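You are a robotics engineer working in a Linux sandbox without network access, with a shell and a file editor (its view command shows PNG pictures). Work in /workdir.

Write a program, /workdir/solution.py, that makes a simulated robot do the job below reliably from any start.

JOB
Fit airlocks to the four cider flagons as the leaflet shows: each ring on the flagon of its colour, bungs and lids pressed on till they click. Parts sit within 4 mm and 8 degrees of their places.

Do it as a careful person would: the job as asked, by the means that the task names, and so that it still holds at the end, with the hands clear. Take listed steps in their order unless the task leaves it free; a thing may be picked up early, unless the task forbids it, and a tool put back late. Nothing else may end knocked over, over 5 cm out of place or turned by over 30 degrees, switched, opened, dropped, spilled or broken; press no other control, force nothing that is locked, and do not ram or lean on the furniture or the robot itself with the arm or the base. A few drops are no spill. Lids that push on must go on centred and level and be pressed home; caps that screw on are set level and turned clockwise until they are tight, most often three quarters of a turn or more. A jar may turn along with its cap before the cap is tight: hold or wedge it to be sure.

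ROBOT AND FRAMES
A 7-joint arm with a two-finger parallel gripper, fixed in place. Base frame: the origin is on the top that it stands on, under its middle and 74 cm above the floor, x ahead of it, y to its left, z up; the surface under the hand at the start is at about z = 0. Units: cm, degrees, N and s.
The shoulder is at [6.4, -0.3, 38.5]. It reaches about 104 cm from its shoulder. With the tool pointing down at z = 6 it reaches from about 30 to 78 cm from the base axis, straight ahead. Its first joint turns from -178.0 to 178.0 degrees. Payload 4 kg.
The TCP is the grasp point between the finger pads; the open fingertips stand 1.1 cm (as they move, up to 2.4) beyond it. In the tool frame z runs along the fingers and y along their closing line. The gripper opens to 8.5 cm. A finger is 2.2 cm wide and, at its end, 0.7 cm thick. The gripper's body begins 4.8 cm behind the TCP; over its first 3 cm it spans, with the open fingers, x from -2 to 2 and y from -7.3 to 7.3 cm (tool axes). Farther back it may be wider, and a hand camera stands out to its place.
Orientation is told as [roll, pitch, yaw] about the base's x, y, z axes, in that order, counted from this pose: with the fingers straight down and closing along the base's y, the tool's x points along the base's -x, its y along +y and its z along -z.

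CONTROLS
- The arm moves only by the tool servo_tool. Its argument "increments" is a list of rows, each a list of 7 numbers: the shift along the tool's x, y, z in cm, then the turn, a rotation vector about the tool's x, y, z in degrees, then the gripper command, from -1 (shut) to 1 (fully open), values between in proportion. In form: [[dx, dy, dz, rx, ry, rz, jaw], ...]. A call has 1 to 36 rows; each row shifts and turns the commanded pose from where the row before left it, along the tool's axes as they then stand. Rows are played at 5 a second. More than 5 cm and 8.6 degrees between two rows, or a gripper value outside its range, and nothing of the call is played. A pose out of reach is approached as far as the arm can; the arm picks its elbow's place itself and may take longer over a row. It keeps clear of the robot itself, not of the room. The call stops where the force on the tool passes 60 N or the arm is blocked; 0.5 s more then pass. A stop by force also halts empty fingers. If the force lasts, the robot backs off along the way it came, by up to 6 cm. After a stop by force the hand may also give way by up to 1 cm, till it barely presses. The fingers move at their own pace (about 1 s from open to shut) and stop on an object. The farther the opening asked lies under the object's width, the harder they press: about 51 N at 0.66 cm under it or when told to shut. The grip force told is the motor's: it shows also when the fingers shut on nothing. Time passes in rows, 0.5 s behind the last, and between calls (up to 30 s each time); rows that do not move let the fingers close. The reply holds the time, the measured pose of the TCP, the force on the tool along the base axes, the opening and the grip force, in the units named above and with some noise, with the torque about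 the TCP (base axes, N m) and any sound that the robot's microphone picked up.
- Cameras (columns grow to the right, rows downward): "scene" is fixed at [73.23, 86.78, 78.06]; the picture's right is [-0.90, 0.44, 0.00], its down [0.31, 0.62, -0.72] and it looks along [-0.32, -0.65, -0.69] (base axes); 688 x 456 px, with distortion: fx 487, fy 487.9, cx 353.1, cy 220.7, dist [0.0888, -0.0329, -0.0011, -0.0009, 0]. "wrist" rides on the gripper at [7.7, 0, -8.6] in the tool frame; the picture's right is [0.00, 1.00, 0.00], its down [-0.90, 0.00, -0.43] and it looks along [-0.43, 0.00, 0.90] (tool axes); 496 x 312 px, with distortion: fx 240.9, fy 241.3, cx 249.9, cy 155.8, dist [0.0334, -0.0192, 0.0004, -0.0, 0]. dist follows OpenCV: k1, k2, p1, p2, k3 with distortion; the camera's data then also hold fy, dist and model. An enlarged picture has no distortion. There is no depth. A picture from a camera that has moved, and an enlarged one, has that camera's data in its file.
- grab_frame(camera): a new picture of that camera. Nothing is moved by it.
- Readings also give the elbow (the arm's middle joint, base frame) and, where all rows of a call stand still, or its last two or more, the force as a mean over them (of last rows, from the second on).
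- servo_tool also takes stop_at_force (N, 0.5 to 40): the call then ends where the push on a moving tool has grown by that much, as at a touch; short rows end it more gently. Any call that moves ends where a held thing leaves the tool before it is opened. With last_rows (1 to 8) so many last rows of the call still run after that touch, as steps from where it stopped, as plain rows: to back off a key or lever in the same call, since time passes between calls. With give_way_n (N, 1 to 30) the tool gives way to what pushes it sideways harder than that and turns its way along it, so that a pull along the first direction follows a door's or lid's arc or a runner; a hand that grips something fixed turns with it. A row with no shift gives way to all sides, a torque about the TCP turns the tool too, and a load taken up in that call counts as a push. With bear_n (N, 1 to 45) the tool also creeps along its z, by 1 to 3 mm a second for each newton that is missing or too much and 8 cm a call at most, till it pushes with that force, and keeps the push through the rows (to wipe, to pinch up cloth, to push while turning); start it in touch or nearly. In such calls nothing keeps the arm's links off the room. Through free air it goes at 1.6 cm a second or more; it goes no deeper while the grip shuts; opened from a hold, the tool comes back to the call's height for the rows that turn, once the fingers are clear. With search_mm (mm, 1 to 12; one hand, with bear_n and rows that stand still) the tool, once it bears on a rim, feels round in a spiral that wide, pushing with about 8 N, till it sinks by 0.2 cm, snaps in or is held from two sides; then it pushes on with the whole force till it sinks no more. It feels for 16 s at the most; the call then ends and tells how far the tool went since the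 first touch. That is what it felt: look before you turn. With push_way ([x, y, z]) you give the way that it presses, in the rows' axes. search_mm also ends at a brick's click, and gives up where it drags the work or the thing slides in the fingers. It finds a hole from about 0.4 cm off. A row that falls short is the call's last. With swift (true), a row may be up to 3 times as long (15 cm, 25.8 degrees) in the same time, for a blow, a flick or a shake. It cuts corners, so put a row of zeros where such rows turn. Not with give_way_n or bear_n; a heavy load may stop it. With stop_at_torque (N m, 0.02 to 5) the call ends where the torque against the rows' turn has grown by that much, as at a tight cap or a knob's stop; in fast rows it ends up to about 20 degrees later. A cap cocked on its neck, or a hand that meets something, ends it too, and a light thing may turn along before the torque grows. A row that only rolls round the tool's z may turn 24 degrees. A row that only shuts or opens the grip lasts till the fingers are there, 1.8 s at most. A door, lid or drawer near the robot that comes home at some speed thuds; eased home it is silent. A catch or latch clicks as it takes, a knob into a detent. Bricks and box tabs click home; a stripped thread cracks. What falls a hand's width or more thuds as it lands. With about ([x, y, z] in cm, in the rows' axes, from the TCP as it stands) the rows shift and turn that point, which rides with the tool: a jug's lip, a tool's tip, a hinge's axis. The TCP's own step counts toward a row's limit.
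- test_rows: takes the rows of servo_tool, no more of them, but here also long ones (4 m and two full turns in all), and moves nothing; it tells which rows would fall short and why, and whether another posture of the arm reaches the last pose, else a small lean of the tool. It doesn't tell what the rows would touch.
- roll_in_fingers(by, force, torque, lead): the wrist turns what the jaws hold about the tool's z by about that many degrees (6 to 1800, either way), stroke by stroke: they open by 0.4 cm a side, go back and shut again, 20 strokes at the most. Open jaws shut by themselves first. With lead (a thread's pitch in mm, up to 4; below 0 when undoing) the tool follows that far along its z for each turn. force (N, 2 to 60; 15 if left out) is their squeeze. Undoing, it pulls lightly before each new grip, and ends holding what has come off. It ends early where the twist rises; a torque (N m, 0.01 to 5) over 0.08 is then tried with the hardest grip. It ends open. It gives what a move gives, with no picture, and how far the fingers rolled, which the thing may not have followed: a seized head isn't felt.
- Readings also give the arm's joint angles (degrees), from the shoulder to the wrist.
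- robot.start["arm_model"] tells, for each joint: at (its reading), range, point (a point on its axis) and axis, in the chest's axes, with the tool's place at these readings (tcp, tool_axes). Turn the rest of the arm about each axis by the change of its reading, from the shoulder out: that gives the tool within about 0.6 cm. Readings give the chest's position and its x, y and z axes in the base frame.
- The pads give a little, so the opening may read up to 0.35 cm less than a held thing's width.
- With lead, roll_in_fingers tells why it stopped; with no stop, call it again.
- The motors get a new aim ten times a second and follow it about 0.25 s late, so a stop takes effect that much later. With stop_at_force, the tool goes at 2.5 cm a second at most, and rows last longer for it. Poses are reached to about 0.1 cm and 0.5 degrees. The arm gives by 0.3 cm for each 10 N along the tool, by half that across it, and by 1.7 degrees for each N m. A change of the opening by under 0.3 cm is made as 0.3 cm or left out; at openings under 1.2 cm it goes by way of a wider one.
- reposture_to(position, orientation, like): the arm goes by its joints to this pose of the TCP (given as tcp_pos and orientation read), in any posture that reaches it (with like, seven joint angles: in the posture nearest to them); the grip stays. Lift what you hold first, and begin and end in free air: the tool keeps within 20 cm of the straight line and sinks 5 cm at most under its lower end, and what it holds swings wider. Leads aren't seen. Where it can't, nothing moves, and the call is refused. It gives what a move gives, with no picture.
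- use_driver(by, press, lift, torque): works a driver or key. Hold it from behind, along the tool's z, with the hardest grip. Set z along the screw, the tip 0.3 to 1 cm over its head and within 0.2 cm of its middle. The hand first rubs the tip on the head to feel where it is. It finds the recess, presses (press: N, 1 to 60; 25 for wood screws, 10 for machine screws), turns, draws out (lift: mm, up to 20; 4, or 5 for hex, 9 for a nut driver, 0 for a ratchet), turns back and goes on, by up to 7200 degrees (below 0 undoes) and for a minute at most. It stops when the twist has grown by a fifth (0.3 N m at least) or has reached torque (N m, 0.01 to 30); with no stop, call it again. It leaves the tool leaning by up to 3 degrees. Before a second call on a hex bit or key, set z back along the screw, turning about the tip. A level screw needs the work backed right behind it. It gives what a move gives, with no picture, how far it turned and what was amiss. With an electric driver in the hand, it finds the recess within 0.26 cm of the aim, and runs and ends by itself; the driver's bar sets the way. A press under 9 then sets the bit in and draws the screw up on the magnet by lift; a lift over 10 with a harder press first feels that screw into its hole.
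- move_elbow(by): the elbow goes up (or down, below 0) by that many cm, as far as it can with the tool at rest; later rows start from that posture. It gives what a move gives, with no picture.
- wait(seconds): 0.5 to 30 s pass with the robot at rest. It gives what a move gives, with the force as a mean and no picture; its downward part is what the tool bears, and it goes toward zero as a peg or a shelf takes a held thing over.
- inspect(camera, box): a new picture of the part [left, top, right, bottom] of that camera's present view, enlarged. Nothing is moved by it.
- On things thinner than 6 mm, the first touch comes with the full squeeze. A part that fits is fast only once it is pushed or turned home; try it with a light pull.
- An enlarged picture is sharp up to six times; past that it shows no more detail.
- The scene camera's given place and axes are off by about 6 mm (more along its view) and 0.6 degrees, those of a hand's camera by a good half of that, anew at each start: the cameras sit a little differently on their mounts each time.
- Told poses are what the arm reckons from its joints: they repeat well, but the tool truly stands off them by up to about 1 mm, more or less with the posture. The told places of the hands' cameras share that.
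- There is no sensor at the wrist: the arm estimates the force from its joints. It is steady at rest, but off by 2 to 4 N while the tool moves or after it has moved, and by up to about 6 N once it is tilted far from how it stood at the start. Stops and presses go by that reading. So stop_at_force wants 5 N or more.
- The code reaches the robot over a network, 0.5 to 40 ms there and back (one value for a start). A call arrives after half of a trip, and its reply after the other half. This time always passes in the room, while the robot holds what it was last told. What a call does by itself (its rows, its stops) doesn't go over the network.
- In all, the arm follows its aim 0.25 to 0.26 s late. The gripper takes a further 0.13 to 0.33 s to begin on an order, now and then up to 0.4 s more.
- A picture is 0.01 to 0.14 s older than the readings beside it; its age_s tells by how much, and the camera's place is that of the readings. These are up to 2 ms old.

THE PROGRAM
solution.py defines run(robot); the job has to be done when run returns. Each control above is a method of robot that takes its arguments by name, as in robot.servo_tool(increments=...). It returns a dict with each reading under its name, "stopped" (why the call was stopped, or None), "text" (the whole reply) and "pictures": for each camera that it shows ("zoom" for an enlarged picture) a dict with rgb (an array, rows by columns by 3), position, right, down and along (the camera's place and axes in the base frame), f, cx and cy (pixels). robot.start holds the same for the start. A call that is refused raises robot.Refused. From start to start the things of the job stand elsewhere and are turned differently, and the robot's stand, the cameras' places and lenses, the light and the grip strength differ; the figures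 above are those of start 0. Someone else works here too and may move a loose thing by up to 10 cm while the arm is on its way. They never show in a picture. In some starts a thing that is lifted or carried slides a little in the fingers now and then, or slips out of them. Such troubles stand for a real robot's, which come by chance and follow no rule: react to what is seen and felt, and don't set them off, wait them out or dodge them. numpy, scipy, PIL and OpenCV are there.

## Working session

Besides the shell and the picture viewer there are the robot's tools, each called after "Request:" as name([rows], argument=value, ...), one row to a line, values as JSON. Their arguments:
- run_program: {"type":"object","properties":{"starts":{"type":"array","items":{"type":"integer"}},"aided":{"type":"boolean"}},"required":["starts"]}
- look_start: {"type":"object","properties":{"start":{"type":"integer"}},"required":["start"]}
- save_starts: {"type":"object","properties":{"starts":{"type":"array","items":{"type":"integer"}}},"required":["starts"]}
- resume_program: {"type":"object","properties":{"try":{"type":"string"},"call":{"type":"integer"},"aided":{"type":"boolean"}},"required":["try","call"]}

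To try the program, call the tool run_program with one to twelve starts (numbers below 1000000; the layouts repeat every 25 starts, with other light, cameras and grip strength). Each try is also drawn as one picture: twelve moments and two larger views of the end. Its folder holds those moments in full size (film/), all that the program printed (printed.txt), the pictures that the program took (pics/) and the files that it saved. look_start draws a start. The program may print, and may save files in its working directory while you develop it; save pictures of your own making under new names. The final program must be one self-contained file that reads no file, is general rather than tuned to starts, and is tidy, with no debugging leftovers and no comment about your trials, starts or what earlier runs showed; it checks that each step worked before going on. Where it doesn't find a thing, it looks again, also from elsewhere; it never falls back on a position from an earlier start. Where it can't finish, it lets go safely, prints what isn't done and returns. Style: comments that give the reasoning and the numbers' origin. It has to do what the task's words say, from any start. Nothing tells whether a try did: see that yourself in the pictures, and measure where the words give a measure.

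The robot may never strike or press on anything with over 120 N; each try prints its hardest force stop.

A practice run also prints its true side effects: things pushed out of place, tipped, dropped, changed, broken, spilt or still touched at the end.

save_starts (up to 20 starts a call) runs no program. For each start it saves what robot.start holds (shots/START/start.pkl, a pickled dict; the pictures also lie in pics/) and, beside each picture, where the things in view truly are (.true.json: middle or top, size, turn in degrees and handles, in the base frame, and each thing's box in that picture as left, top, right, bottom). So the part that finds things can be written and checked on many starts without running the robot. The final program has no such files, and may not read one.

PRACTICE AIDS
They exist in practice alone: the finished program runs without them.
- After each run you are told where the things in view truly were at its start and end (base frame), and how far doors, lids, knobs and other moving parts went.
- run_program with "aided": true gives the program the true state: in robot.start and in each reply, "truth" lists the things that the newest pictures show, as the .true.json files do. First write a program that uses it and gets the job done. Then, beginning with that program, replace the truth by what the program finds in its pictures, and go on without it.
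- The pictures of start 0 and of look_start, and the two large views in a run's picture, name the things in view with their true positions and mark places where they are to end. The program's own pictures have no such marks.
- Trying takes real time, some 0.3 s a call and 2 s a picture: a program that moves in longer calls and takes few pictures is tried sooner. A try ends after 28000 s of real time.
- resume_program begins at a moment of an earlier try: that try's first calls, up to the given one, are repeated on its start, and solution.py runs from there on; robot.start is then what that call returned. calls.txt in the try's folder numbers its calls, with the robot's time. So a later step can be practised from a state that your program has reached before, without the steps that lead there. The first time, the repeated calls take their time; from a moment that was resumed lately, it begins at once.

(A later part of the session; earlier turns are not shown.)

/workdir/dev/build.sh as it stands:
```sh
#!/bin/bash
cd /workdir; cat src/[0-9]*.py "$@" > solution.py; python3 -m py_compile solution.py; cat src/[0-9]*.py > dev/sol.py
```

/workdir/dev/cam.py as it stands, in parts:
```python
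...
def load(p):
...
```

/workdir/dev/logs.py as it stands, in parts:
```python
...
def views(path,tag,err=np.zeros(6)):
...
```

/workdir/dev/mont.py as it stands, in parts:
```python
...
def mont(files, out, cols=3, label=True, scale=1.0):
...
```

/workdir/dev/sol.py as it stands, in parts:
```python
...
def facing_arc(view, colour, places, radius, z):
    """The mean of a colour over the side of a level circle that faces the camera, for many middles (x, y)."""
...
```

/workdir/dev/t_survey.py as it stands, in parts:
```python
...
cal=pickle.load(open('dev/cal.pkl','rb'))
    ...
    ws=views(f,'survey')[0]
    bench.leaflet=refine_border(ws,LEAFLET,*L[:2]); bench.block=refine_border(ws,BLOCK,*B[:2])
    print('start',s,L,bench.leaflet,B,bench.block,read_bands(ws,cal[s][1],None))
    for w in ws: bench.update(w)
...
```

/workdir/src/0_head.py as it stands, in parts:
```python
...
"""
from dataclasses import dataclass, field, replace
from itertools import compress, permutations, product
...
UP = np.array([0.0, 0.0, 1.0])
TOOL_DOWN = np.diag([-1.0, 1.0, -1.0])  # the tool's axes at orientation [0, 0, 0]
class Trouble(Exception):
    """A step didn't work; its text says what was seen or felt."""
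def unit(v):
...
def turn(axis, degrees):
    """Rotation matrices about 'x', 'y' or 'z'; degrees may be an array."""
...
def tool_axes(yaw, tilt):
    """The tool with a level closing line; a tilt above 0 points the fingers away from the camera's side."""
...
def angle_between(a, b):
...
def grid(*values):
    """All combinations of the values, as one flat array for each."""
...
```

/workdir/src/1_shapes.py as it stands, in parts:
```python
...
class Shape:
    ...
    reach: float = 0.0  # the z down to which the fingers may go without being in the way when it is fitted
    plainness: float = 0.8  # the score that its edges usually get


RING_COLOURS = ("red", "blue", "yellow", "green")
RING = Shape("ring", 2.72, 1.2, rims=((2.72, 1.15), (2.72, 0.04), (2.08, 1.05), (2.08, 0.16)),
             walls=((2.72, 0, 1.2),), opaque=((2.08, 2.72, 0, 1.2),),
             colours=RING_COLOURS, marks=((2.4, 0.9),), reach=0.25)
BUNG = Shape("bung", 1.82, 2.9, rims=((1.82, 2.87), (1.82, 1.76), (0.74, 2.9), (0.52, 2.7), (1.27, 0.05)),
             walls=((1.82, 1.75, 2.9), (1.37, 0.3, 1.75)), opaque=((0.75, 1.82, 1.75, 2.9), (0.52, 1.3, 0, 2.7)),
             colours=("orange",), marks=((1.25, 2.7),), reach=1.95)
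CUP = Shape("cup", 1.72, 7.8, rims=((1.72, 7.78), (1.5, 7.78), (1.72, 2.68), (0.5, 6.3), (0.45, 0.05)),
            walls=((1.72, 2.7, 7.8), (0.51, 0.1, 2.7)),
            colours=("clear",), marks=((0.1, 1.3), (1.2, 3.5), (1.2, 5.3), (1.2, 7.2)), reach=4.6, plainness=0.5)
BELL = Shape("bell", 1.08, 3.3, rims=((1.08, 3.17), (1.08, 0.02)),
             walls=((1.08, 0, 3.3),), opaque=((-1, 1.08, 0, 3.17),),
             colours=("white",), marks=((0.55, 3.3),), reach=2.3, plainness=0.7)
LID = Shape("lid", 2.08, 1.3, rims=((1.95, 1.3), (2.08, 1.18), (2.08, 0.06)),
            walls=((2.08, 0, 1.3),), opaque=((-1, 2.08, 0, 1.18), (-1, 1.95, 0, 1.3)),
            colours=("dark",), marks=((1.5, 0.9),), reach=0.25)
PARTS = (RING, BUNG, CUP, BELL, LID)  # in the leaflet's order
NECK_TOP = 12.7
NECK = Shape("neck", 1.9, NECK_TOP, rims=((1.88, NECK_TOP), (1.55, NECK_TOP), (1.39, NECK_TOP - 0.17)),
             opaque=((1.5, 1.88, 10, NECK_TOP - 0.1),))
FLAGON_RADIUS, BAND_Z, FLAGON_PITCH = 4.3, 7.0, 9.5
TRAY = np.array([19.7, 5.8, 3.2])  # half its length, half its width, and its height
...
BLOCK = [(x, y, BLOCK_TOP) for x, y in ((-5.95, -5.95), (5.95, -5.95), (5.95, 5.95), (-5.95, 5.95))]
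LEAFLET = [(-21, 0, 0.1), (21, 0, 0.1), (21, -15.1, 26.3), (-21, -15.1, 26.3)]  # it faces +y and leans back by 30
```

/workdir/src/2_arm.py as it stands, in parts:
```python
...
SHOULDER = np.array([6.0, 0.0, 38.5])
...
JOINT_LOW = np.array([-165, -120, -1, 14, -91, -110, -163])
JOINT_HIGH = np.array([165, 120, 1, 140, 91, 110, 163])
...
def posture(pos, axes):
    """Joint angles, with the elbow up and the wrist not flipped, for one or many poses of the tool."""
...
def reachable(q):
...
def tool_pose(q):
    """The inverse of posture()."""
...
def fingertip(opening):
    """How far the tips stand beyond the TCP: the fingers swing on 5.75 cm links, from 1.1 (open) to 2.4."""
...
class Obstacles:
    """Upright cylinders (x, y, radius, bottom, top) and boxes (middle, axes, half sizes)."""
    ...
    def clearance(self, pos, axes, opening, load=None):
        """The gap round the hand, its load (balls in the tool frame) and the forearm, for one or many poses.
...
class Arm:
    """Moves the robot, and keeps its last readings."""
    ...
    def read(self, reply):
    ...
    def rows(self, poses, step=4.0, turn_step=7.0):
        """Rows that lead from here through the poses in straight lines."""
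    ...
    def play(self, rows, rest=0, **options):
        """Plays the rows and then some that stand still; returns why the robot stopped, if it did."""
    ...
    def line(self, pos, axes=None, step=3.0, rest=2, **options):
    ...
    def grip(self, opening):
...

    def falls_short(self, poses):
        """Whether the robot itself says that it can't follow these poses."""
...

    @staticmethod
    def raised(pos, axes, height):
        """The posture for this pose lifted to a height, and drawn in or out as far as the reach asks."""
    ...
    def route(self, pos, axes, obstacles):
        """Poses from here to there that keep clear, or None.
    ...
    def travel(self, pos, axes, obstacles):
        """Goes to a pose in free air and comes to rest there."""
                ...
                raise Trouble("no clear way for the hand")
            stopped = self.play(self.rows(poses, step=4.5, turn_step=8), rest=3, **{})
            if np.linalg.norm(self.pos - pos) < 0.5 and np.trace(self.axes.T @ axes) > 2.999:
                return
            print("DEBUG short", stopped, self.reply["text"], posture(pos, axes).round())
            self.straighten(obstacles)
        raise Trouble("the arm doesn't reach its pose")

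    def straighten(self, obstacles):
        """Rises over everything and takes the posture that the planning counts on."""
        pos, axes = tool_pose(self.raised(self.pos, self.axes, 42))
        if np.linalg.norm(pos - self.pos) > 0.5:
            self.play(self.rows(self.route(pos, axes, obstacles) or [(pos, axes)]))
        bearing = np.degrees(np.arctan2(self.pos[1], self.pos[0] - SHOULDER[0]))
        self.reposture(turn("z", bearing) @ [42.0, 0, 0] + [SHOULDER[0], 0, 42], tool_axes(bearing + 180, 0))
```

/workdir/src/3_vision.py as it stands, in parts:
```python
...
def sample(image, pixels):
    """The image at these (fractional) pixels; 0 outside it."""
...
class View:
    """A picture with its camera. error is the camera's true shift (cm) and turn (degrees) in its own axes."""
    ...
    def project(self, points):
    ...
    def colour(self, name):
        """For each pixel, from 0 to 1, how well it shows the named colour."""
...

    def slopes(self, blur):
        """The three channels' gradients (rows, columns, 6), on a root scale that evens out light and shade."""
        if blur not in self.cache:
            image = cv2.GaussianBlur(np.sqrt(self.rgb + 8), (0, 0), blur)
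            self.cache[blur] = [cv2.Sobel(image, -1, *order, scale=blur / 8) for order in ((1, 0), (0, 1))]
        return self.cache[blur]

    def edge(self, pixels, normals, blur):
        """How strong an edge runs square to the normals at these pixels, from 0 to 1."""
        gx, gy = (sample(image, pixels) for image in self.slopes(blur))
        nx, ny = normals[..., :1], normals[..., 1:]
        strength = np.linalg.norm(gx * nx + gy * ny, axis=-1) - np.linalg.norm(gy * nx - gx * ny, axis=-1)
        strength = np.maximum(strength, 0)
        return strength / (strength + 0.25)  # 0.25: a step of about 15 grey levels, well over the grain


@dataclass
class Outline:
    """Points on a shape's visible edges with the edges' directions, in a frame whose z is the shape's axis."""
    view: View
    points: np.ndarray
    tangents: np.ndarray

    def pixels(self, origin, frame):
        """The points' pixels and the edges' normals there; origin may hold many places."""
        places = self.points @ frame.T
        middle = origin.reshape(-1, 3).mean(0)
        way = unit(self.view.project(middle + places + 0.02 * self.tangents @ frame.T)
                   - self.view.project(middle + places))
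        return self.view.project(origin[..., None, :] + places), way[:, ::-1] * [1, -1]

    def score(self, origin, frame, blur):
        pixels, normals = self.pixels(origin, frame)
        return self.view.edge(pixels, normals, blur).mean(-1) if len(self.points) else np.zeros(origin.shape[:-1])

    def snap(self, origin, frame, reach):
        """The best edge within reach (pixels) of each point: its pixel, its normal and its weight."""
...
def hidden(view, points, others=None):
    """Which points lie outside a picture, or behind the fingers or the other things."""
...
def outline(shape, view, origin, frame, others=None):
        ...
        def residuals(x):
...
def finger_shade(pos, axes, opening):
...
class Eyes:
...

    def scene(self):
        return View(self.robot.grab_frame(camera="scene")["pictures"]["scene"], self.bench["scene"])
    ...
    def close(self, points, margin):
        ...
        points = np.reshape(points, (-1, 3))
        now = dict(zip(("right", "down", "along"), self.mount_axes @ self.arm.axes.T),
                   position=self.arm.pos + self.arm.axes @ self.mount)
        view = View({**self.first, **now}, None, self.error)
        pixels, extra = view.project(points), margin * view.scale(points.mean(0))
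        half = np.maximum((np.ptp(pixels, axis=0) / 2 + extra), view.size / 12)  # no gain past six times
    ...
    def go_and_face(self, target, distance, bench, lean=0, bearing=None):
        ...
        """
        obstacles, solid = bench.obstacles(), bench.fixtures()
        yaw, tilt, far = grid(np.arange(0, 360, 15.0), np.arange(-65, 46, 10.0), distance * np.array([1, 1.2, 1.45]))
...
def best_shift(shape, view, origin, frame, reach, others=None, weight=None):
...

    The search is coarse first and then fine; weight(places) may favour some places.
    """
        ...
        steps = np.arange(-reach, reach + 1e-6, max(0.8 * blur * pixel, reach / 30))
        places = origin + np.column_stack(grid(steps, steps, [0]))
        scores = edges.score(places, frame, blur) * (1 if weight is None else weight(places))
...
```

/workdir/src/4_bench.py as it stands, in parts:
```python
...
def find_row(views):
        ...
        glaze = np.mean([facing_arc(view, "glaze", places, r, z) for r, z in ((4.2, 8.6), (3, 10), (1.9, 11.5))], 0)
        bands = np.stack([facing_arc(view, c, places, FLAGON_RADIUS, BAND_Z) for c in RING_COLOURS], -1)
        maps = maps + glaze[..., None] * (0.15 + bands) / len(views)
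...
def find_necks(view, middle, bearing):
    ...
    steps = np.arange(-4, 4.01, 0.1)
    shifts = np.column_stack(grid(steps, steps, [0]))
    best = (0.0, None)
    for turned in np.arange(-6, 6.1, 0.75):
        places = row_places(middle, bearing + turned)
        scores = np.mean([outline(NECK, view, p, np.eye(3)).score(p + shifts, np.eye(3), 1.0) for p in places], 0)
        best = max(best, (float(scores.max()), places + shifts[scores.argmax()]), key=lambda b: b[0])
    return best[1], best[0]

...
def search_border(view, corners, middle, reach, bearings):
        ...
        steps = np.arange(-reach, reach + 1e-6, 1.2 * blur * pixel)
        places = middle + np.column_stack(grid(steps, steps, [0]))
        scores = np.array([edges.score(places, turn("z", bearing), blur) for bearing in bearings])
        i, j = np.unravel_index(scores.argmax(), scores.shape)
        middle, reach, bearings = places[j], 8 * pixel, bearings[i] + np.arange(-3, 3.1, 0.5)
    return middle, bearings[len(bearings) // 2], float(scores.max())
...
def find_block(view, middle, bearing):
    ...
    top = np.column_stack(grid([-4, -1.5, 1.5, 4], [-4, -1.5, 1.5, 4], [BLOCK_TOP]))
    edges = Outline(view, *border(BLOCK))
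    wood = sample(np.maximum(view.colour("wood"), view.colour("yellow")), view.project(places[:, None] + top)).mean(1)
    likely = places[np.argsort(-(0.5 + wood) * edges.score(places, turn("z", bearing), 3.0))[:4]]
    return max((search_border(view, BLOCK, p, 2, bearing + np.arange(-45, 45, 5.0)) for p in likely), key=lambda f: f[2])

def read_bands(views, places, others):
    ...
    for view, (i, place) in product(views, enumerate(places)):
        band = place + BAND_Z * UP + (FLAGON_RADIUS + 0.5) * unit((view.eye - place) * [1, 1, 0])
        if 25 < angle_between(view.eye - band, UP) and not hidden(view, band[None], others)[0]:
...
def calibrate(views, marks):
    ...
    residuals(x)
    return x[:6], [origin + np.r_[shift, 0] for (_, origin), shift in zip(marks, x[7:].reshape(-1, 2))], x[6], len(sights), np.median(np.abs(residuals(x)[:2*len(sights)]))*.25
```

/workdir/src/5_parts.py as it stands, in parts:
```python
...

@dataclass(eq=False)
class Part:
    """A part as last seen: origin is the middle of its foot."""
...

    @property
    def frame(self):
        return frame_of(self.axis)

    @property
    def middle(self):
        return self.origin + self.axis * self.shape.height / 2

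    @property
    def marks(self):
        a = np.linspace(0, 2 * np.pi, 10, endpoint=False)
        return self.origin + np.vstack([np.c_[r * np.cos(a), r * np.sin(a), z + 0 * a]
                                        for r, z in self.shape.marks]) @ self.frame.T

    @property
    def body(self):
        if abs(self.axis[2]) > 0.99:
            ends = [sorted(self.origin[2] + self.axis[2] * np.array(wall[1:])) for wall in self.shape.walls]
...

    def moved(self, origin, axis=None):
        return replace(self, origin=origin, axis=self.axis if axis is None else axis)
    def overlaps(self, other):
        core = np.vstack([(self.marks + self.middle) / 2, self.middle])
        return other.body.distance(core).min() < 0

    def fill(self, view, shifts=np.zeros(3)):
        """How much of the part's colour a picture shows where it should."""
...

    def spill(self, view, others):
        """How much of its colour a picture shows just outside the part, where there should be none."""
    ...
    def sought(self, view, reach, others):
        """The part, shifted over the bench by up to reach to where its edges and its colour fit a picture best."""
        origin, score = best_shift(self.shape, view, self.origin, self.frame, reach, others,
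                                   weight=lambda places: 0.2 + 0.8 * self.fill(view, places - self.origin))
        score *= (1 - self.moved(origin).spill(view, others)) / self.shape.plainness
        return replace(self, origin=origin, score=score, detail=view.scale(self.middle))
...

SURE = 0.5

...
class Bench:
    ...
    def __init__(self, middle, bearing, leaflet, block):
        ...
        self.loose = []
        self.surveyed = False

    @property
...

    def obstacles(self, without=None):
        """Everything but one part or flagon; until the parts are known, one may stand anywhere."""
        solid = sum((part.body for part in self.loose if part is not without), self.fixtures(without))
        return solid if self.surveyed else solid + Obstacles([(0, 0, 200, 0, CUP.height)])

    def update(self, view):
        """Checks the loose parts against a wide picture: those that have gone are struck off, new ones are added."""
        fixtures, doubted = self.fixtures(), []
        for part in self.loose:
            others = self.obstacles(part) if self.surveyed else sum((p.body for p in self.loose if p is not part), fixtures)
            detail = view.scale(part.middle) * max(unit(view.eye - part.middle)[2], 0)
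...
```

```bash
cd /workdir && python3 - <<'E'
s=open('src/3_vision.py').read()
old=s[s.index('    def slopes(self'):s.index('@dataclass\nclass Outline')]
new='''    def slopes(self, blur):
        """The gradients' products xx, xy and yy over the channels, on a root scale that evens out light and shade."""
        if blur not in self.cache:
            image = cv2.GaussianBlur(np.sqrt(self.rgb + 8), (0, 0), blur)
            gx, gy = (cv2.Sobel(image, -1, *order, scale=blur / 8) for order in ((1, 0), (0, 1)))
            self.cache[blur] = cv2.merge([(a * b).sum(-1) for a, b in ((gx, gx), (gx, gy), (gy, gy))])
        return self.cache[blur]

    def edge(self, pixels, normals, blur):
        """How strong an edge runs square to the normals at these pixels, from 0 to 1."""
        xx, xy, yy = np.moveaxis(sample(self.slopes(blur), pixels), -1, 0)
        nx, ny = np.moveaxis(np.float32(normals), -1, 0)
        square = np.abs(xx * nx ** 2 + xy * (2 * nx * ny) + yy * ny ** 2)
        strength = np.maximum(np.sqrt(square) - np.sqrt(np.abs(xx + yy - square)), 0)
        return strength / (strength + 0.25)  # 0.25: a step of about 15 grey levels, well over the grain

    def shifted(self, points, shifts):
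        """The points' pixels for each of many small shifts of them all."""
        pixels = self.project(points + 0.1 * np.eye(4, 3)[:, None])
        return pixels[3] + np.tensordot(10 * shifts, pixels[:3] - pixels[3], 1)


'''
s=s.replace(old,new)
old=s[s.index('    def pixels(self, origin'):s.index('    def snap(self')]
new='''    def pixels(self, origin, frame):
        """The points' pixels and the edges' normals there."""
        places = origin + self.points @ frame.T
        pixels = self.view.project(places)
        return pixels, unit(self.view.project(places + 0.02 * self.tangents @ frame.T) - pixels)[:, ::-1] * [1, -1]

    def score(self, origin, frame, shifts, blur):
        """The mean strength of the edges, for each of the shifts."""
        pixels = self.view.shifted(origin + self.points @ frame.T, shifts)
        return self.view.edge(pixels, self.pixels(origin, frame)[1], blur).sum(-1) / max(len(self.points), 1)

'''
s=s.replace(old,new)
old=s[s.index('        places = origin + np.column_stack(grid(steps, steps, [0]))'):]
new='''        shifts = np.column_stack(grid(steps, steps, [0]))
        scores = edges.score(origin, frame, shifts, blur) * (1 if weight is None else weight(origin, shifts))
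        origin, reach = origin + shifts[scores.argmax()], 5 * pixel
    return origin, float(scores.max())


'''
s=s.replace(old,new).replace('weight(places) may favour','weight(origin, shifts) may favour')
open('src/3_vision.py','w').write(s)
s=open('src/4_bench.py').read()
s=s.replace('.score(p + shifts, np.eye(3), 1.0)','.score(p, np.eye(3), shifts, 1.0)')
s=s.replace('''        places = middle + np.column_stack(grid(steps, steps, [0]))
        scores = np.array([edges.score(places, turn("z", bearing), blur) for bearing in bearings])''','''        shifts = np.column_stack(grid(steps, steps, [0]))
        scores = np.array([edges.score(middle, turn("z", bearing), shifts, blur) for bearing in bearings])''').replace('bearings = places[j], 8','bearings = middle + shifts[j], 8')
old=s[s.index('    edges = Outline(view, *border(BLOCK))'):s.index('    return max((search_border(view, BLOCK')]
new='''    points, tangents = border(BLOCK)
    normals = Outline(view, points, tangents).pixels(np.r_[middle[:2], 0], turn("z", bearing))[1]
    edges = view.edge(view.project(places[:, None] + points @ turn("z", bearing).T), normals, 3.0).mean(1)
    wood = sample(np.maximum(view.colour("wood"), view.colour("yellow")), view.project(places[:, None] + top)).mean(1)
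    likely = places[np.argsort(-(0.5 + wood) * edges)[:4]]
'''
s=s.replace(old,new)
open('src/4_bench.py','w').write(s)
s=open('src/5_parts.py').read()
old=s[s.index('    def fill(self'):s.index('    def spill(self')]
s=s.replace(old,'')
old=s[s.index('        origin, score = best_shift(self.shape'):s.index('        score *= (1 - self.moved')]
new='''        marks = self.marks[~hidden(view, self.marks)] - self.origin

        def fill(origin, shifts):
            return 0.2 + 0.8 * sample(view.colour(self.colour), view.shifted(origin + marks, shifts)).sum(1) / max(len(marks), 1)

        origin, score = best_shift(self.shape, view, self.origin, self.frame, reach, others, fill)
'''
s=s.replace(old,new)
s=s.replace('SURE = 0.5','SURE = 0.58')
open('src/5_parts.py','w').write(s)
s=open('dev/t_survey.py').read()
s=s.replace("    bench.leaflet=refine","    r=calibrate(ws+views(f,'first')[0]+views(f,'cal')[0][2:4],[(NECK,p) for p in cal[s][1]]); print(r[0],r[2:])\n    bench.leaflet=refine")
s=s.replace("print('start',s,L,bench.leaflet,B,bench.block,read_bands(ws,cal[s][1],None))","print('start',s,round(B[2],2),read_bands(ws+views(f,'cal')[0],cal[s][1],None))")
open('dev/t_survey.py','w').write(s)
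E
dev/build.sh; export OMP_NUM_THREADS=1; (python3 dev/t_survey.py 0 1 2 4 > /tmp/o1 2>&1 & python3 dev/t_survey.py 5 7 11 > /tmp/o2 2>&1; wait); cat /tmp/o1 /tmp/o2 | grep -v "^   \(ring\|bung\|lid\|bell\) 4"
```

```text
[-0.164 -0.313  0.241 -0.024 -0.012  0.068] (np.float64(0.12205630513290054), 17, np.float64(0.10637362172864594))
start 0 0.84 ['red', 'yellow', 'blue', 'green']
[-0.245 -0.257  0.402 -0.152 -0.124  0.116] (np.float64(0.050834357905525304), 84, np.float64(0.12439692007476623)) 9.1 2.7
   cup 4 c[63 15] z1 s1.16 d0.2 | c[57 52] z1 s1.20 d0.2 | c[64  2] z1 s0.83 d0.2 | c[75 42] z0 s0.67 d0.2
[-0.178 -0.331 -0.005  0.056  0.097  0.559] (np.float64(0.12375882359730112), 12, np.float64(0.04469781499887829))
start 1 0.86 ['blue', 'yellow', 'green', 'red']
[-0.005 -0.23  -0.004 -0.203  0.278  0.495] (np.float64(0.18595579995399578), 69, np.float64(0.08986079394009183)) 9.5 1.9
   cup 4 c[35 35] z1 s0.69 d0.1 | c[69  6] z1 s1.17 d0.2 | c[64  9] z1 s1.07 d0.1 | c[69 11] z-1 s0.72 d3.3
[-0.288  0.366  0.312  0.349 -0.193  0.154] (np.float64(0.02055400437722078), 10, np.float64(0.05347268609336252))
start 2 0.85 ['green', 'yellow', 'blue', 'red']
[-0.081  0.334  0.277  0.461  0.084  0.198] (np.float64(0.11972430958402402), 57, np.float64(0.1062247114680878)) 10.2 1.8
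   cup 4 c[ 42 -39] z1 s1.29 d0.2 | c[ 44 -12] z1 s0.74 d0.1 | c[41  5] z1 s0.72 d0.1 | c[ 76 -27] z1 s0.75 d0.1
[ 0.01   0.07   0.473  0.414 -0.038  0.216] (np.float64(0.09703339105113326), 12, np.float64(0.05869768583194665))
start 4 0.85 ['green', 'yellow', 'blue', 'red']
[0.095 0.094 0.744 0.351 0.129 0.219] (np.float64(-0.013161911097585813), 65, np.float64(0.10640633685590024)) 7.6 2.7
   cup 4 c[69 54] z1 s1.10 d0.2 | c[69 30] z1 s1.12 d0.2 | c[83 29] z1 s0.98 d0.2 | c[63 20] z1 s0.86 d0.1
[ 0.051  0.396  0.636  0.052 -0.498  0.209] (np.float64(0.043381452134638857), 19, np.float64(0.11540353426810847))
start 5 0.81 ['green', 'yellow', 'blue', 'red']
[ 0.106  0.411  0.647  0.017 -0.462  0.131] (np.float64(0.09285063234868786), 75, np.float64(0.12504753305644498)) 9.2 3.2
   cup 4 c[85  3] z1 s1.04 d0.2 | c[76 26] z0 s0.68 d0.3 | c[61 -5] z1 s0.91 d0.2 | c[54 -1] z1 s0.76 d0.1
   lid 5 d[20 -8] z1 s0.95 d0.3 | d[ 90 -19] z0 s0.61 d42.2 | d[50 -9] z1 s0.98 d0.3 | d[ 38 -26] z1 s0.87 d20.7 | d[ 36 -36] z1 s0.92 d30.0
[ 0.005 -0.076 -0.118  0.168  0.199  0.224] (np.float64(0.07166648346398828), 10, np.float64(0.0779635718741179))
start 7 0.81 ['green', 'yellow', 'blue', 'red']
[-0.08  -0.053  0.03   0.119  0.087  0.2  ] (np.float64(-0.009472229906751171), 64, np.float64(0.11862083249213504)) 9.4 2.2
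   cup 5 c[75  5] z1 s0.93 d17.6 | c[31 16] z1 s0.96 d0.2 | c[35 -7] z0 s0.76 d0.2 | c[58  3] z1 s0.78 d0.1 | c[36 24] z1 s0.71 d0.2
   lid 5 d[77 55] z1 s0.99 d0.4 | d[70 29] z0 s0.59 d25.8 | d[75  4] z1 s0.93 d0.1 | d[47 33] z1 s0.95 d37.3 | d[48 25] z1 s0.88 d34.6
[-0.298  0.139  0.287 -0.184 -0.439 -0.03 ] (np.float64(0.08635322293078743), 16, np.float64(0.15592768126816947))
start 11 0.86 ['green', 'yellow', 'blue', 'red']
[ 0.041  0.005  0.52   0.105  0.097 -0.094] (np.float64(-0.008835049799273019), 66, np.float64(0.1403393193941104)) 9.4 4.8
   cup 4 c[50 33] z1 s1.17 d0.1 | c[53 27] z1 s0.86 d0.1 | c[36 26] z1 s0.74 d0.2 | c[73 29] z1 s0.81 d0.0
```

```bash
cd /workdir && cat > /tmp/b.py <<'E'
import sys; sys.path.insert(0,'/workdir/dev')
from logs import *
cal=pickle.load(open('dev/cal.pkl','rb'))
ims=[]
for s in (0,1):
    err,N=cal[s]
    vs=views(f'runs/006_start{s}/log.pkl','cal',err)[0]; ws=views(f'runs/006_start{s}/log.pkl','survey',err)[0]
    for v in (vs[2],vs[3],ws[1]):
        im=v.rgb.astype(np.uint8)[:,:,::-1].copy()
        for p in N:
            t=v.eye[:2]-p[:2]; a=np.arctan2(t[1],t[0])+np.radians([-60,-30,0,30,60])
            for q in v.project(p+np.c_[4.3*np.cos(a),4.3*np.sin(a),7+0*a]): cv2.circle(im,tuple(int(k) for k in q),1,(0,255,0),-1)
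        print(np.array([[facing_arc(v,c,p[:2],4.3,7) for c in RING_COLOURS] for p in N]).round(2).tolist())
        ims.append(im)
mont(ims,'/tmp/m.png',3)
E
python3 /tmp/b.py
```

```text
[[0.0, 0.0, 0.2800000011920929, 0.0], [0.0, 0.0, 0.0, 0.0], [0.0, 0.0, 0.0, 0.0], [0.0, 0.0, 0.0, 0.0]]
[[0.0, 0.0, 0.0, 0.0], [0.0, 0.0, 0.05999999865889549, 0.0], [0.0, 0.0, 0.0, 0.0], [0.0, 0.0, 0.0, 0.0]]
[[0.0, 0.0, 0.10999999940395355, 0.0], [0.0, 0.0, 0.5, 0.0], [0.0, 0.0, 0.10000000149011612, 0.0], [0.0, 0.0, 0.0, 0.0]]
[[0.0, 0.0, 0.25, 0.0], [0.0, 0.0, 0.0, 0.0], [0.0, 0.0, 0.0, 0.0], [0.0, 0.0, 0.0, 0.0]]
[[0.0, 0.0, 0.0, 0.0], [0.0, 0.0, 0.0, 0.0], [0.0, 0.0, 0.029999999329447746, 0.0], [0.0, 0.0, 0.0, 0.0]]
[[0.0, 0.0, 0.18000000715255737, 0.0], [0.0, 0.0, 0.20000000298023224, 0.0], [0.0, 0.0, 0.27000001072883606, 0.0], [0.0, 0.0, 0.0, 0.0]]
```

View /tmp/m.png

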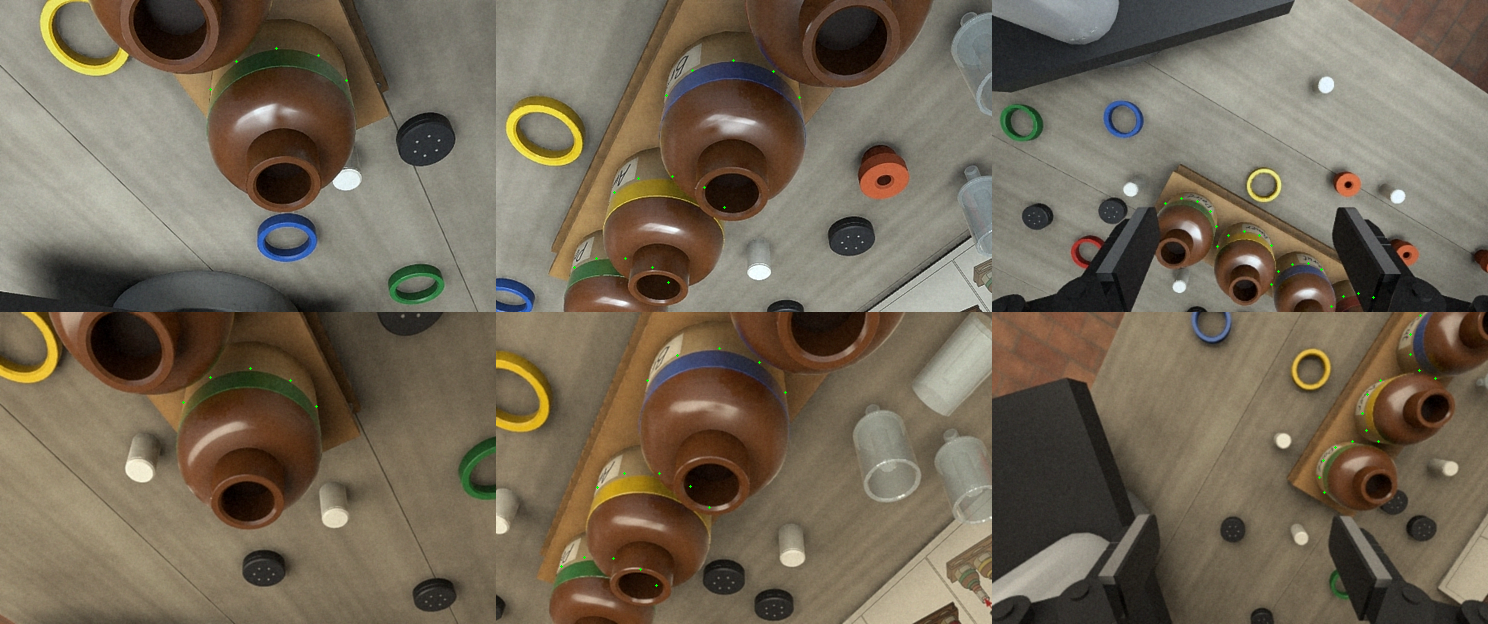

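```bash
cd /workdir && cat > /tmp/b.py <<'E'
import sys; sys.path.insert(0,'/workdir/dev')
from logs import *
cal=pickle.load(open('dev/cal.pkl','rb'))
R=np.arange(3.7,4.5,.1); Z=np.arange(6.5,9,.25); S=np.zeros((len(R),len(Z))); n=0
for s in cal:
    err,N=cal[s]
    for v in views(f'runs/006_start{s}/log.pkl','cal',err)[0]+views(f'runs/006_start{s}/log.pkl','survey',err)[0]:
        for p,c in ((N[0],'green'),(N[2],'blue'),(N[3],'red')):
            if angle_between(v.eye-p-7*UP,UP)>25:
                S+=[[facing_arc(v,c,p[:2],r,z) for z in Z] for r in R]
print(Z); print(np.c_[R,S.round()])
E
python3 /tmp/b.py
```

```text
[6.5  6.75 7.   7.25 7.5  7.75 8.   8.25 8.5  8.75]
[[ 3.7 14.  23.  36.  44.  44.  35.  25.  12.   3.   2. ]
 [ 3.8  8.  14.  26.  39.  44.  41.  31.  19.   6.   2. ]
 [ 3.9  4.   9.  16.  30.  40.  43.  37.  27.  13.   3. ]
 [ 4.   1.   5.  10.  19.  32.  39.  41.  33.  20.   7. ]
 [ 4.1  0.   1.   6.  12.  23.  33.  38.  39.  28.  14. ]
 [ 4.2  0.   0.   2.   7.  15.  26.  33.  37.  35.  22. ]
 [ 4.3  0.   0.   1.   3.   9.  18.  27.  33.  36.  30. ]
 [ 4.4  0.   0.   0.   1.   4.  12.  21.  28.  32.  34. ]]
```

```bash
cd /workdir
python3 - <<'E'
s=open('src/1_shapes.py').read()
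s=s.replace('FLAGON_RADIUS, BAND_Z, FLAGON_PITCH = 4.3, 7.0, 9.5','FLAGON_RADIUS, FLAGON_PITCH = 4.3, 9.5\nBAND = (3.9, 7.65)  # a circle just inside the coloured band: its radius and height')
s=s.replace('''    plainness: float''','''    seat: float = 0.0  # the height of its foot when it is home
    plainness: float''')
s=s.replace('marks=((2.4, 0.9),), reach=0.25','marks=((2.4, 0.9),), reach=0.25, seat=10.2').replace('reach=1.95','reach=1.95, seat=10.95').replace('reach=4.6,','reach=4.6, seat=11.17,').replace('reach=2.3,','reach=2.3, seat=14.3,').replace('marks=((1.5, 0.9),), reach=0.25','marks=((1.5, 0.9),), reach=0.25, seat=18.0')
open('src/1_shapes.py','w').write(s)
s=open('src/4_bench.py').read()
s=s.replace('FLAGON_RADIUS, BAND_Z)','*BAND)').replace('place + BAND_Z * UP','place + BAND[1] * UP')
s=s.replace(", x[6], len(sights), np.median(np.abs(residuals(x)[:2*len(sights)]))*.25","")
open('src/4_bench.py','w').write(s)
s=open('src/2_arm.py').read()
s=s.replace(', rest=3, **{})',', rest=3)').replace('''            print("DEBUG short", stopped, self.reply["text"], posture(pos, axes).round())\n''','').replace('            stopped = self.play(self.rows(poses','            self.play(self.rows(poses')
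old=s[s.index('    def straighten'):]
new='''    def straighten(self, obstacles):
        """Rises over everything and takes the posture that the planning counts on."""
        pos, axes = tool_pose(self.raised(self.pos, self.axes, 42))
        if np.linalg.norm(pos - self.pos) > 0.5:
            self.play(self.rows(self.route(pos, axes, obstacles) or [(pos, axes)]))
        now = np.degrees(np.arctan2(self.pos[1], self.pos[0] - SHOULDER[0]))
        for bearing, yaw in product((now, now / 2, 0), (180, 120, 240)):  # away from the mast, if need be
            pos, axes = turn("z", bearing) @ [42.0, 0, 0] + [SHOULDER[0], 0, 42], tool_axes(bearing + yaw, 0)
            angles = Rotation.from_matrix(axes @ TOOL_DOWN).as_euler("xyz", degrees=True)
            with suppress(self.robot.Refused):
                self.read(self.robot.reposture_to(position=pos.tolist(), orientation=angles.tolist(),
                                                  like=posture(pos, axes).tolist()))
                return
        raise Trouble("the arm can't change its posture")


'''
s=s.replace(old,new)
s=s.replace(s[s.index('    def falls_short'):s.index('    @staticmethod')],'')
open('src/2_arm.py','w').write(s)
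s=open('src/0_head.py').read()
s=s.replace('from dataclasses','from contextlib import suppress\nfrom dataclasses'); open('src/0_head.py','w').write(s)
s=open('src/5_parts.py').read()
s=s.replace("        self.surveyed = False\n","")
old=s[s.index('    def obstacles(self'):s.index('    def update(')]
new='''    def obstacles(self, without=None):
        """Everything but one part, or the top of one flagon."""
        return sum((part.body for part in self.loose if part is not without), self.fixtures(without))

    def airspace(self):
        """What to keep clear of on the way: parts get moved, so a cup may stand anywhere."""
        return self.fixtures() + Obstacles([(0, 0, 200, 0, CUP.height)])

'''
s=s.replace(old,new).replace("self.obstacles(part) if self.surveyed else sum((p.body for p in self.loose if p is not part), fixtures)","self.obstacles(part)")
s=s.replace("        return other.body.distance(core).min() < 0","        return other.body.distance(core).min() < 0 or np.hypot(*(self.middle - other.middle)[:2]) < 1.9")
s=s.replace('''    def moved(self''','''    @property
    def balls(self):
        """Balls (x, y, z, radius) that fill its walls."""
        a = np.linspace(0, 2 * np.pi, 10, endpoint=False)
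        points = np.vstack([np.c_[(r - 0.45) * np.cos(a), (r - 0.45) * np.sin(a), z + 0 * a]
                            for r, low, high in self.shape.walls for z in np.linspace(low + 0.45, high - 0.45, 2 + int((high - low) / 3))])
        return np.c_[self.origin + points @ self.frame.T, np.full(len(points), 0.5)]

    def carried(self, pos, axes):
        """A part that is told in the tool frame, in the base frame."""
        return self.moved(pos + axes @ self.origin, axes @ self.axis)

    def held(self, pos, axes):
        """The inverse of carried()."""
        return self.moved((self.origin - pos) @ axes, self.axis @ axes)

    def moved(self''')
s=s.replace('''@dataclass
class Flagon''','''@dataclass(eq=False)
class Flagon''')
open('src/5_parts.py','w').write(s)
s=open('src/3_vision.py').read()
s=s.replace("bench.obstacles(), bench.fixtures()","bench.airspace(), bench.fixtures()")
s=s.replace('''        now = dict(zip(("right", "down", "along"), self.mount_axes @ self.arm.axes.T),
                   position=self.arm.pos + self.arm.axes @ self.mount)
        view = View({**self.first, **now}, None, self.error)
''','''        view = self.imagine(self.arm.pos, self.arm.axes, self.arm.width)
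''')
s=s.replace('''    def scene(self):''','''    def imagine(self, pos, axes, opening):
        """The camera as it would stand with the tool at a pose."""
        then = dict(zip(("right", "down", "along"), self.mount_axes @ axes.T), position=pos + axes @ self.mount)
        return View({**self.first, **then}, None, self.error, finger_shade(pos, axes, opening))

    def scene(self):''')
open('src/3_vision.py','w').write(s)
E
cat > src/6_plan.py <<'E'
# ---------------------------------------------------------------------------------------------------------
# Grasps. The fingers always close across a part's wall, so a grasp is told by one angle: the slant of the
# fingers against the part's axis. The same slant has to suit both where the part lies and where it goes.
# ---------------------------------------------------------------------------------------------------------

OVER_ALL = CUP.height + 2.0  # over this height the fingers and their load meet no loose part
SPINS = np.arange(0, 360, 15.0)


@dataclass
class Reach:
    """A pose of the tool at a part, and the straight way by which the hand comes and goes."""
    cost: float
    pos: np.ndarray
    axes: np.ndarray
    back: np.ndarray  # from pos to the other end of that way
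    opening: float


def holds(part):
    """The ways to hold a part: each the part as it would sit in the tool frame, and a cost. The best come first."""
    shape, found = part.shape, []
    radius, low, high = shape.walls[0]
    lean = angle_between(part.axis, UP)
    for slant, depth in product(np.arange(-180, 180, 7.5), (0.85, 0.3)):
        tilt, sine = abs(abs(slant) - lean), np.sin(np.radians(slant))
        if tilt > 65 or (depth < 0.85 and not 45 < lean < 135):
            continue
        # The pads are 2.2 wide: a slanted one is set back till its leading corner is where a straight one ends.
        z = shape.reach + 1.1 * abs(sine) if abs(slant) <= 90 else min(high - 0.25, low + 3) - 1.1 * abs(sine)
        axes = tool_axes(0, slant)
        pos = np.array([depth * sine, 0, z]) - fingertip(2 * radius) * axes[:, 2]
        # Upright is best. With a slant above 0 the camera hangs low and sees the work flatly.
        cost = (slant / 30) ** 2 + (tilt / 30) ** 2 + max(slant, 0) / 25 + (0.85 - depth) + 0.02 * abs(slant)
        found.append((part.moved(np.zeros(3), UP).held(pos, axes), cost))
    return sorted(found, key=lambda f: f[1])


def tool_poses(held, part, spins):
    """The poses of the tool that bring a held part to the pose of `part`, for each spin about its axis."""
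    side = unit(np.cross([0.0, 1.0, 0.0], held.axis))
    axes = part.frame @ turn("z", spins) @ np.array([side, np.cross(held.axis, side), held.axis])
    return part.origin - axes @ held.origin, axes


def lowest_tip(pos, axes, opening):
    """The height of the fingertips' lowest corner."""
    corners = np.column_stack(grid([-1.1, 1.1], [-opening / 2 - 0.7, opening / 2 + 0.7], [fingertip(opening)]))
    return pos[..., 2] + (axes[..., 2, :] @ corners.T).min(-1)


def best_reach(held, part, obstacles, now, rise=None):
    """The best way to bring the hand to a part, or a held part to its place; None if there is none.

    The way leads straight up by `rise` if that is given; else, up or back along the fingers, over all parts.
    """
    width = 2 * part.shape.radius
    pos, axes = tool_poses(held, part, SPINS)
    q = posture(pos, axes)
    fit = reachable(q) & (lowest_tip(pos, axes, width) > 0.12) & (lowest_tip(pos, axes, width + 1.2) > 0.12)
    pos, axes, q = pos[fit], axes[fit], q[fit]
    if not len(pos):
        return None
    # Near a straight wrist, or near a joint's end, small corrections need large turns of the joints.
    ease = (0.002 * np.abs(q - now).sum(1) + 0.06 * np.maximum(20 - np.abs(q[:, 5]), 0)
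            + 0.05 * np.maximum(12 - np.minimum(q - JOINT_LOW, JOINT_HIGH - q)[:, [0, 1, 3, 4, 5, 6]].min(1), 0))
    ways = [np.tile(UP, (len(pos), 1))] + ([] if rise else [-axes[..., 2]])
    best = None
    for way, spare in product(ways, (2.0, 1.2)):
        climb = rise or OVER_ALL - np.minimum(lowest_tip(pos, axes, width), part.balls[:, 2].min() - 0.5)
        back = way * (climb / np.maximum(way[:, 2], 0.35))[:, None]
        stops = pos[:, None] + back[:, None] * np.linspace(0, 1, 7)[:, None]
        turns = np.repeat(axes[:, None], 7, 1)
        gap = obstacles.clearance(stops, turns, width + spare, held.balls).min(1)
        cost = ease + 2.5 * np.maximum(1.3 - gap, 0) + (2.0 - spare) + 0.2 * (1 - way[:, 2])
        cost[(gap < 0.15) | (way[:, 2] < 0.35) | ~reachable(posture(stops, turns)).all(1)] = np.inf
        i = cost.argmin()
        if cost[i] < (np.inf if best is None else best.cost):
            best = Reach(cost[i], pos[i], axes[i], back[i], width + spare)
    return best


def best_grasp(part, obstacles, now, onward):
    """The best hold and reach for a part; onward(held) is the cost of going on with a hold, or inf."""
    best = (np.inf, None, None)
    for held, cost in holds(part):
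        if cost >= best[0]:
            break
        reach = best_reach(held, part, obstacles, now)
        if reach and cost + reach.cost < best[0]:
            best = min(best, (cost + reach.cost + onward(held), held, reach), key=lambda b: b[0])
    return best


E
cat > src/7_job.py <<'E'
# ---------------------------------------------------------------------------------------------------------
# The job
# ---------------------------------------------------------------------------------------------------------

class Fitter:
    def __init__(self, robot):
        self.robot = robot
        self.arm = Arm(robot)
        self.eyes = Eyes(robot, self.arm)
        self.bench = None
        self.held = None  # the part in the fingers, in the tool frame

    @property
    def now(self):
        return posture(self.arm.pos, self.arm.axes)

    # ----- Finding things -----

    def find_rig(self):
        """The tray, the leaflet and the block, roughly, from the fixed camera."""
        view = View(self.robot.start["pictures"]["scene"], self.eyes.bench["scene"])
        middle, bearing, plain = find_row([view])
        leaflet = find_leaflet(view, middle, bearing)
        self.bench = Bench(middle, leaflet[1] + (bearing - leaflet[1] + 90) % 180 - 90, leaflet[:2],
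                           find_block(view, middle, bearing)[:2])

    def look_from(self, u, v, z, distance, lean=0, bearing=None):
        """A wide picture of a place that is told in the tray's frame; none if the hand can't get there."""
        middle, axes = self.bench.row
        return [self.eyes.wide()] if self.eyes.go_and_face(middle + axes @ [u, v, z], distance, self.bench, lean, bearing) else []

    def survey(self):
        bench = self.bench
        middle, axes = bench.row
        bearing = np.degrees(np.arctan2(axes[1, 0], axes[0, 0]))
        views = self.look_from(0, 0, NECK_TOP, 26)
        places, plain = find_necks(views[0], middle, bearing)
        for flagon, place in zip(bench.flagons, places):
            flagon.place = place
        # The camera's mount shows in pictures of the necks from all sides; the slanted ones also show the bands.
        for u, distance, lean, side in ((-8, 20, 0, 90), (0, 26, 42, -90), (8, 20, 0, -90), (0, 24, 0, 0), (0, 26, 35, 180), (0, 22, 0, 180)):
            views += self.look_from(u, 0, NECK_TOP, distance, lean, bearing + side)
        for u, v in ((-36, 17), (-12, 19), (12, 19), (36, 17), (36, -17), (12, -14), (-12, -14), (-36, -17)):
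            views += self.look_from(u, v, 0, 38)
        self.eyes.error, places = calibrate(views, [(NECK, place) for place in places])
        bench.leaflet = refine_border(views, LEAFLET, *bench.leaflet)
        bench.block = refine_border(views, BLOCK, *bench.block)
        for flagon, place, colour in zip(bench.flagons, places, read_bands(views, places, None)):
            flagon.place, flagon.colour = place, colour
        for view in views:
            bench.update(view)
        marks = [(p.shape, p.origin) for p in bench.loose if p.axis[2] > 0.99 and p.shape is not CUP]
        self.eyes.error, places = calibrate(views, [(NECK, place) for place in places] + marks)
        for flagon, place in zip(bench.flagons, places):
            flagon.place = place


E
dev/build.sh; sed -i 's/; print(r\[0\],r\[2:\]/; print(r[0]/' dev/t_survey.py
cat > dev/hooks.py <<'E'
import pickle,time,traceback
np.set_printoptions(precision=2,suppress=True,linewidth=200)
LOG=[]; TAG=['survey']; OUT=open('dev.txt','w')
def say(*a): print(*a,file=OUT,flush=True)
_wrap=Eyes.wrap
def _logged(self,picture):
    LOG.append((TAG[0],picture,self.arm.pos,self.arm.axes,self.arm.width)); return _wrap(self,picture)
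Eyes.wrap=_logged
_str=Arm.straighten
def _s(self,o): say('STRAIGHTEN',self.reply['text'][:600]); return _str(self,o)
Arm.straighten=_s
def dump(f,**k):
    pickle.dump(dict(log=LOG,bench=f.eyes.bench,error=f.eyes.error,necks=[x.place for x in f.bench.flagons],**k),open('log.pkl','wb'))
E
cat > dev/exp1.py <<'E'
def run(robot):
    f=Fitter(robot); arm=f.arm; eyes=f.eyes
    def brief(t): say(t,arm.pos,'F',arm.force,'w',arm.width,'ff',arm.reply['finger_force'],arm.reply['stopped'],'|',arm.reply['text'].split('\n')[0][:200] if 0 else [l for l in arm.reply['text'].split('\n') if 'sound' in l or 'heard' in l or 'click' in l])
    try:
        f.find_rig(); f.survey(); b=f.bench
        say(eyes.error,[(x.colour,x.place) for x in b.flagons])
        for p in b.loose: say(p,p.origin,p.axis,round(p.score,2))
        fl=b.flagons[1]
        for shape in PARTS:
            TAG[0]=shape.name
            part=min((p for p in b.loose if p.shape is shape and p.axis[2]>.9 and (shape is not RING or p.colour==fl.colour)),key=lambda p:abs(np.hypot(*p.origin[:2])-50))
            goal=part.moved(fl.place+shape.seat*UP,UP)
            cost,held,reach=best_grasp(part,b.obstacles(part),f.now,lambda h:0)
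            say('==',part,part.origin,cost,held.origin,held.axis,reach)
            arm.opening=reach.opening
            arm.travel(reach.pos+reach.back,reach.axes,b.airspace()); brief('hover')
            v=eyes.close(part.balls[:,:3],1.5)
            p2=part.sought(v,1.0,b.obstacles(part))
            x,sh=fit_edges([outline(shape,v,p2.origin,p2.frame)],lambda x:[(np.r_[x,0],np.eye(3))],p2.origin[:2],[1,1]); say('zoom',x-part.origin[:2],p2.score,sh)
            d=np.r_[x,0]-part.origin
            arm.line(reach.pos+d+3*UP,reach.axes); brief('near'); arm.line(reach.pos+d,reach.axes,step=0.5,stop_at_force=8); brief('down'); say(reach.pos+d)
            for under in (0.0,0.3,0.5): arm.grip(2*shape.radius-under); brief(f'grip {under}')
            b.loose.remove(part); held=part.moved(np.r_[x,0]).held(arm.pos,arm.axes); arm.load=held.balls
            arm.line(arm.pos+reach.back); brief('lifted')
            eyes.close(held.carried(arm.pos,arm.axes).balls[:,:3],1.2)
            entry={RING:12.7,BUNG:12.7,CUP:13.85,BELL:19,LID:19}[shape]
            r=best_reach(held,goal.moved(fl.place+max(shape.seat,entry-2.3)*UP),b.obstacles(fl),f.now,rise=6); say(r)
            top=r.pos+UP*(entry-max(shape.seat,entry-2.3))
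            arm.travel(top+3*UP-r.axes[:,0]*5,r.axes,b.airspace()); brief('look')
            eyes.close(np.vstack([held.carried(arm.pos,arm.axes).balls[:,:3],fl.place+entry*UP+[[2,2,0],[-2,-2,0],[2,-2,0],[-2,2,0]]]),1)
            arm.line(top+3*UP,r.axes); arm.line(top+.6*UP,r.axes); brief('above'); say('entry tcp z',top[2])
            eyes.close(held.carried(arm.pos,arm.axes).balls[:,:3],2.5)
            z=top[2]+.6
            while z>r.pos[2]-(0 if shape is BELL else 1.5)+.1:
                z-=.25; arm.line(np.r_[top[:2],z],r.axes,rest=2); brief(f'  foot {z-top[2]+entry:.2f}')
                if arm.force[2]>(12 if shape in (RING,CUP,BELL) else 40): break
            say(arm.reply['text'])
            arm.grip(2*shape.radius+1.2); brief('open'); arm.load=None
            arm.line(arm.pos+7*UP); fl.fitted.append(goal)
            eyes.go_and_face(fl.place+entry*UP,18,b,45); eyes.close(fl.place+entry*UP,5)
    except Exception: say(traceback.format_exc())
    dump(f)
E
dev/build.sh dev/hooks.py dev/exp1.py
```

```text
(no output)
```

Request:
run_program(starts=[0])

```text
start 0: the program ran to its end; ended at 335 s after 185 calls; force stops 0; side effects: none; picture: runs/008_start0/film.png
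truly, at the start (base frame, cm): neck ring middle [37.1, -16.7, 0.6], turned 121.0 degrees; airlock cup middle [62.8, 14.6, 3.9], turned 31.0 degrees; float bell middle [20.9, 25.5, 1.7], turned 18.0 degrees; neck ring middle [18.0, -3.9, 0.6], turned 55.0 degrees; airlock cup middle [74.7, 42.6, 1.7], turned -24.0 degrees; float bell middle [45.4, -3.1, 1.7], turned 49.0 degrees; neck ring middle [33.3, 14.0, 0.6], turned 152.0 degrees; airlock cup middle [63.9, 1.8, 3.9], turned -55.0 degrees; float bell middle [39.2, 32.6, 1.7], turned -23.0 degrees; neck ring middle [14.7, -18.7, 0.6], turned -36.0 degrees; airlock cup middle [57.1, 52.1, 3.9], turned -142.0 degrees; float bell middle [28.2, -5.2, 1.7], turned 77.0 degrees; rubber bung middle [56.8, 4.9, 1.5], turned 83.0 degrees; airlock lid middle [45.8, -14.4, 0.7], turned 150.0 degrees; rubber bung middle [54.7, 46.3, 1.5], turned 125.0 degrees; airlock lid middle [29.1, -22.4, 0.7], turned -140.0 degrees
truly, at the end (base frame, cm): neck ring middle [37.1, -16.7, 0.6], turned 121.0 degrees; airlock cup middle [62.8, 14.6, 3.9], turned 31.0 degrees; float bell middle [20.9, 25.5, 1.7], turned 18.0 degrees; neck ring middle [18.0, -3.9, 0.6], turned 55.0 degrees; airlock cup middle [74.7, 42.6, 1.7], turned -24.0 degrees; float bell middle [45.4, -3.1, 1.7], turned 49.0 degrees; neck ring middle [41.1, 8.7, 11.0], turned 150.0 degrees; airlock cup middle [41.2, 8.7, 15.2], turned -36.0 degrees; float bell middle [41.3, 8.7, 16.4], turned -56.0 degrees; neck ring middle [14.7, -18.7, 0.6], turned -36.0 degrees; airlock cup middle [57.1, 52.1, 3.9], turned -142.0 degrees; float bell middle [28.2, -5.2, 1.7], turned 77.0 degrees; rubber bung middle [56.8, 4.9, 1.5], turned 83.0 degrees; airlock lid middle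 [41.2, 8.8, 19.1], turned 176.0 degrees; rubber bung middle [54.7, 46.3, 1.5], turned 125.0 degrees; airlock lid middle [29.1, -22.4, 0.7], turned -140.0 degrees
```

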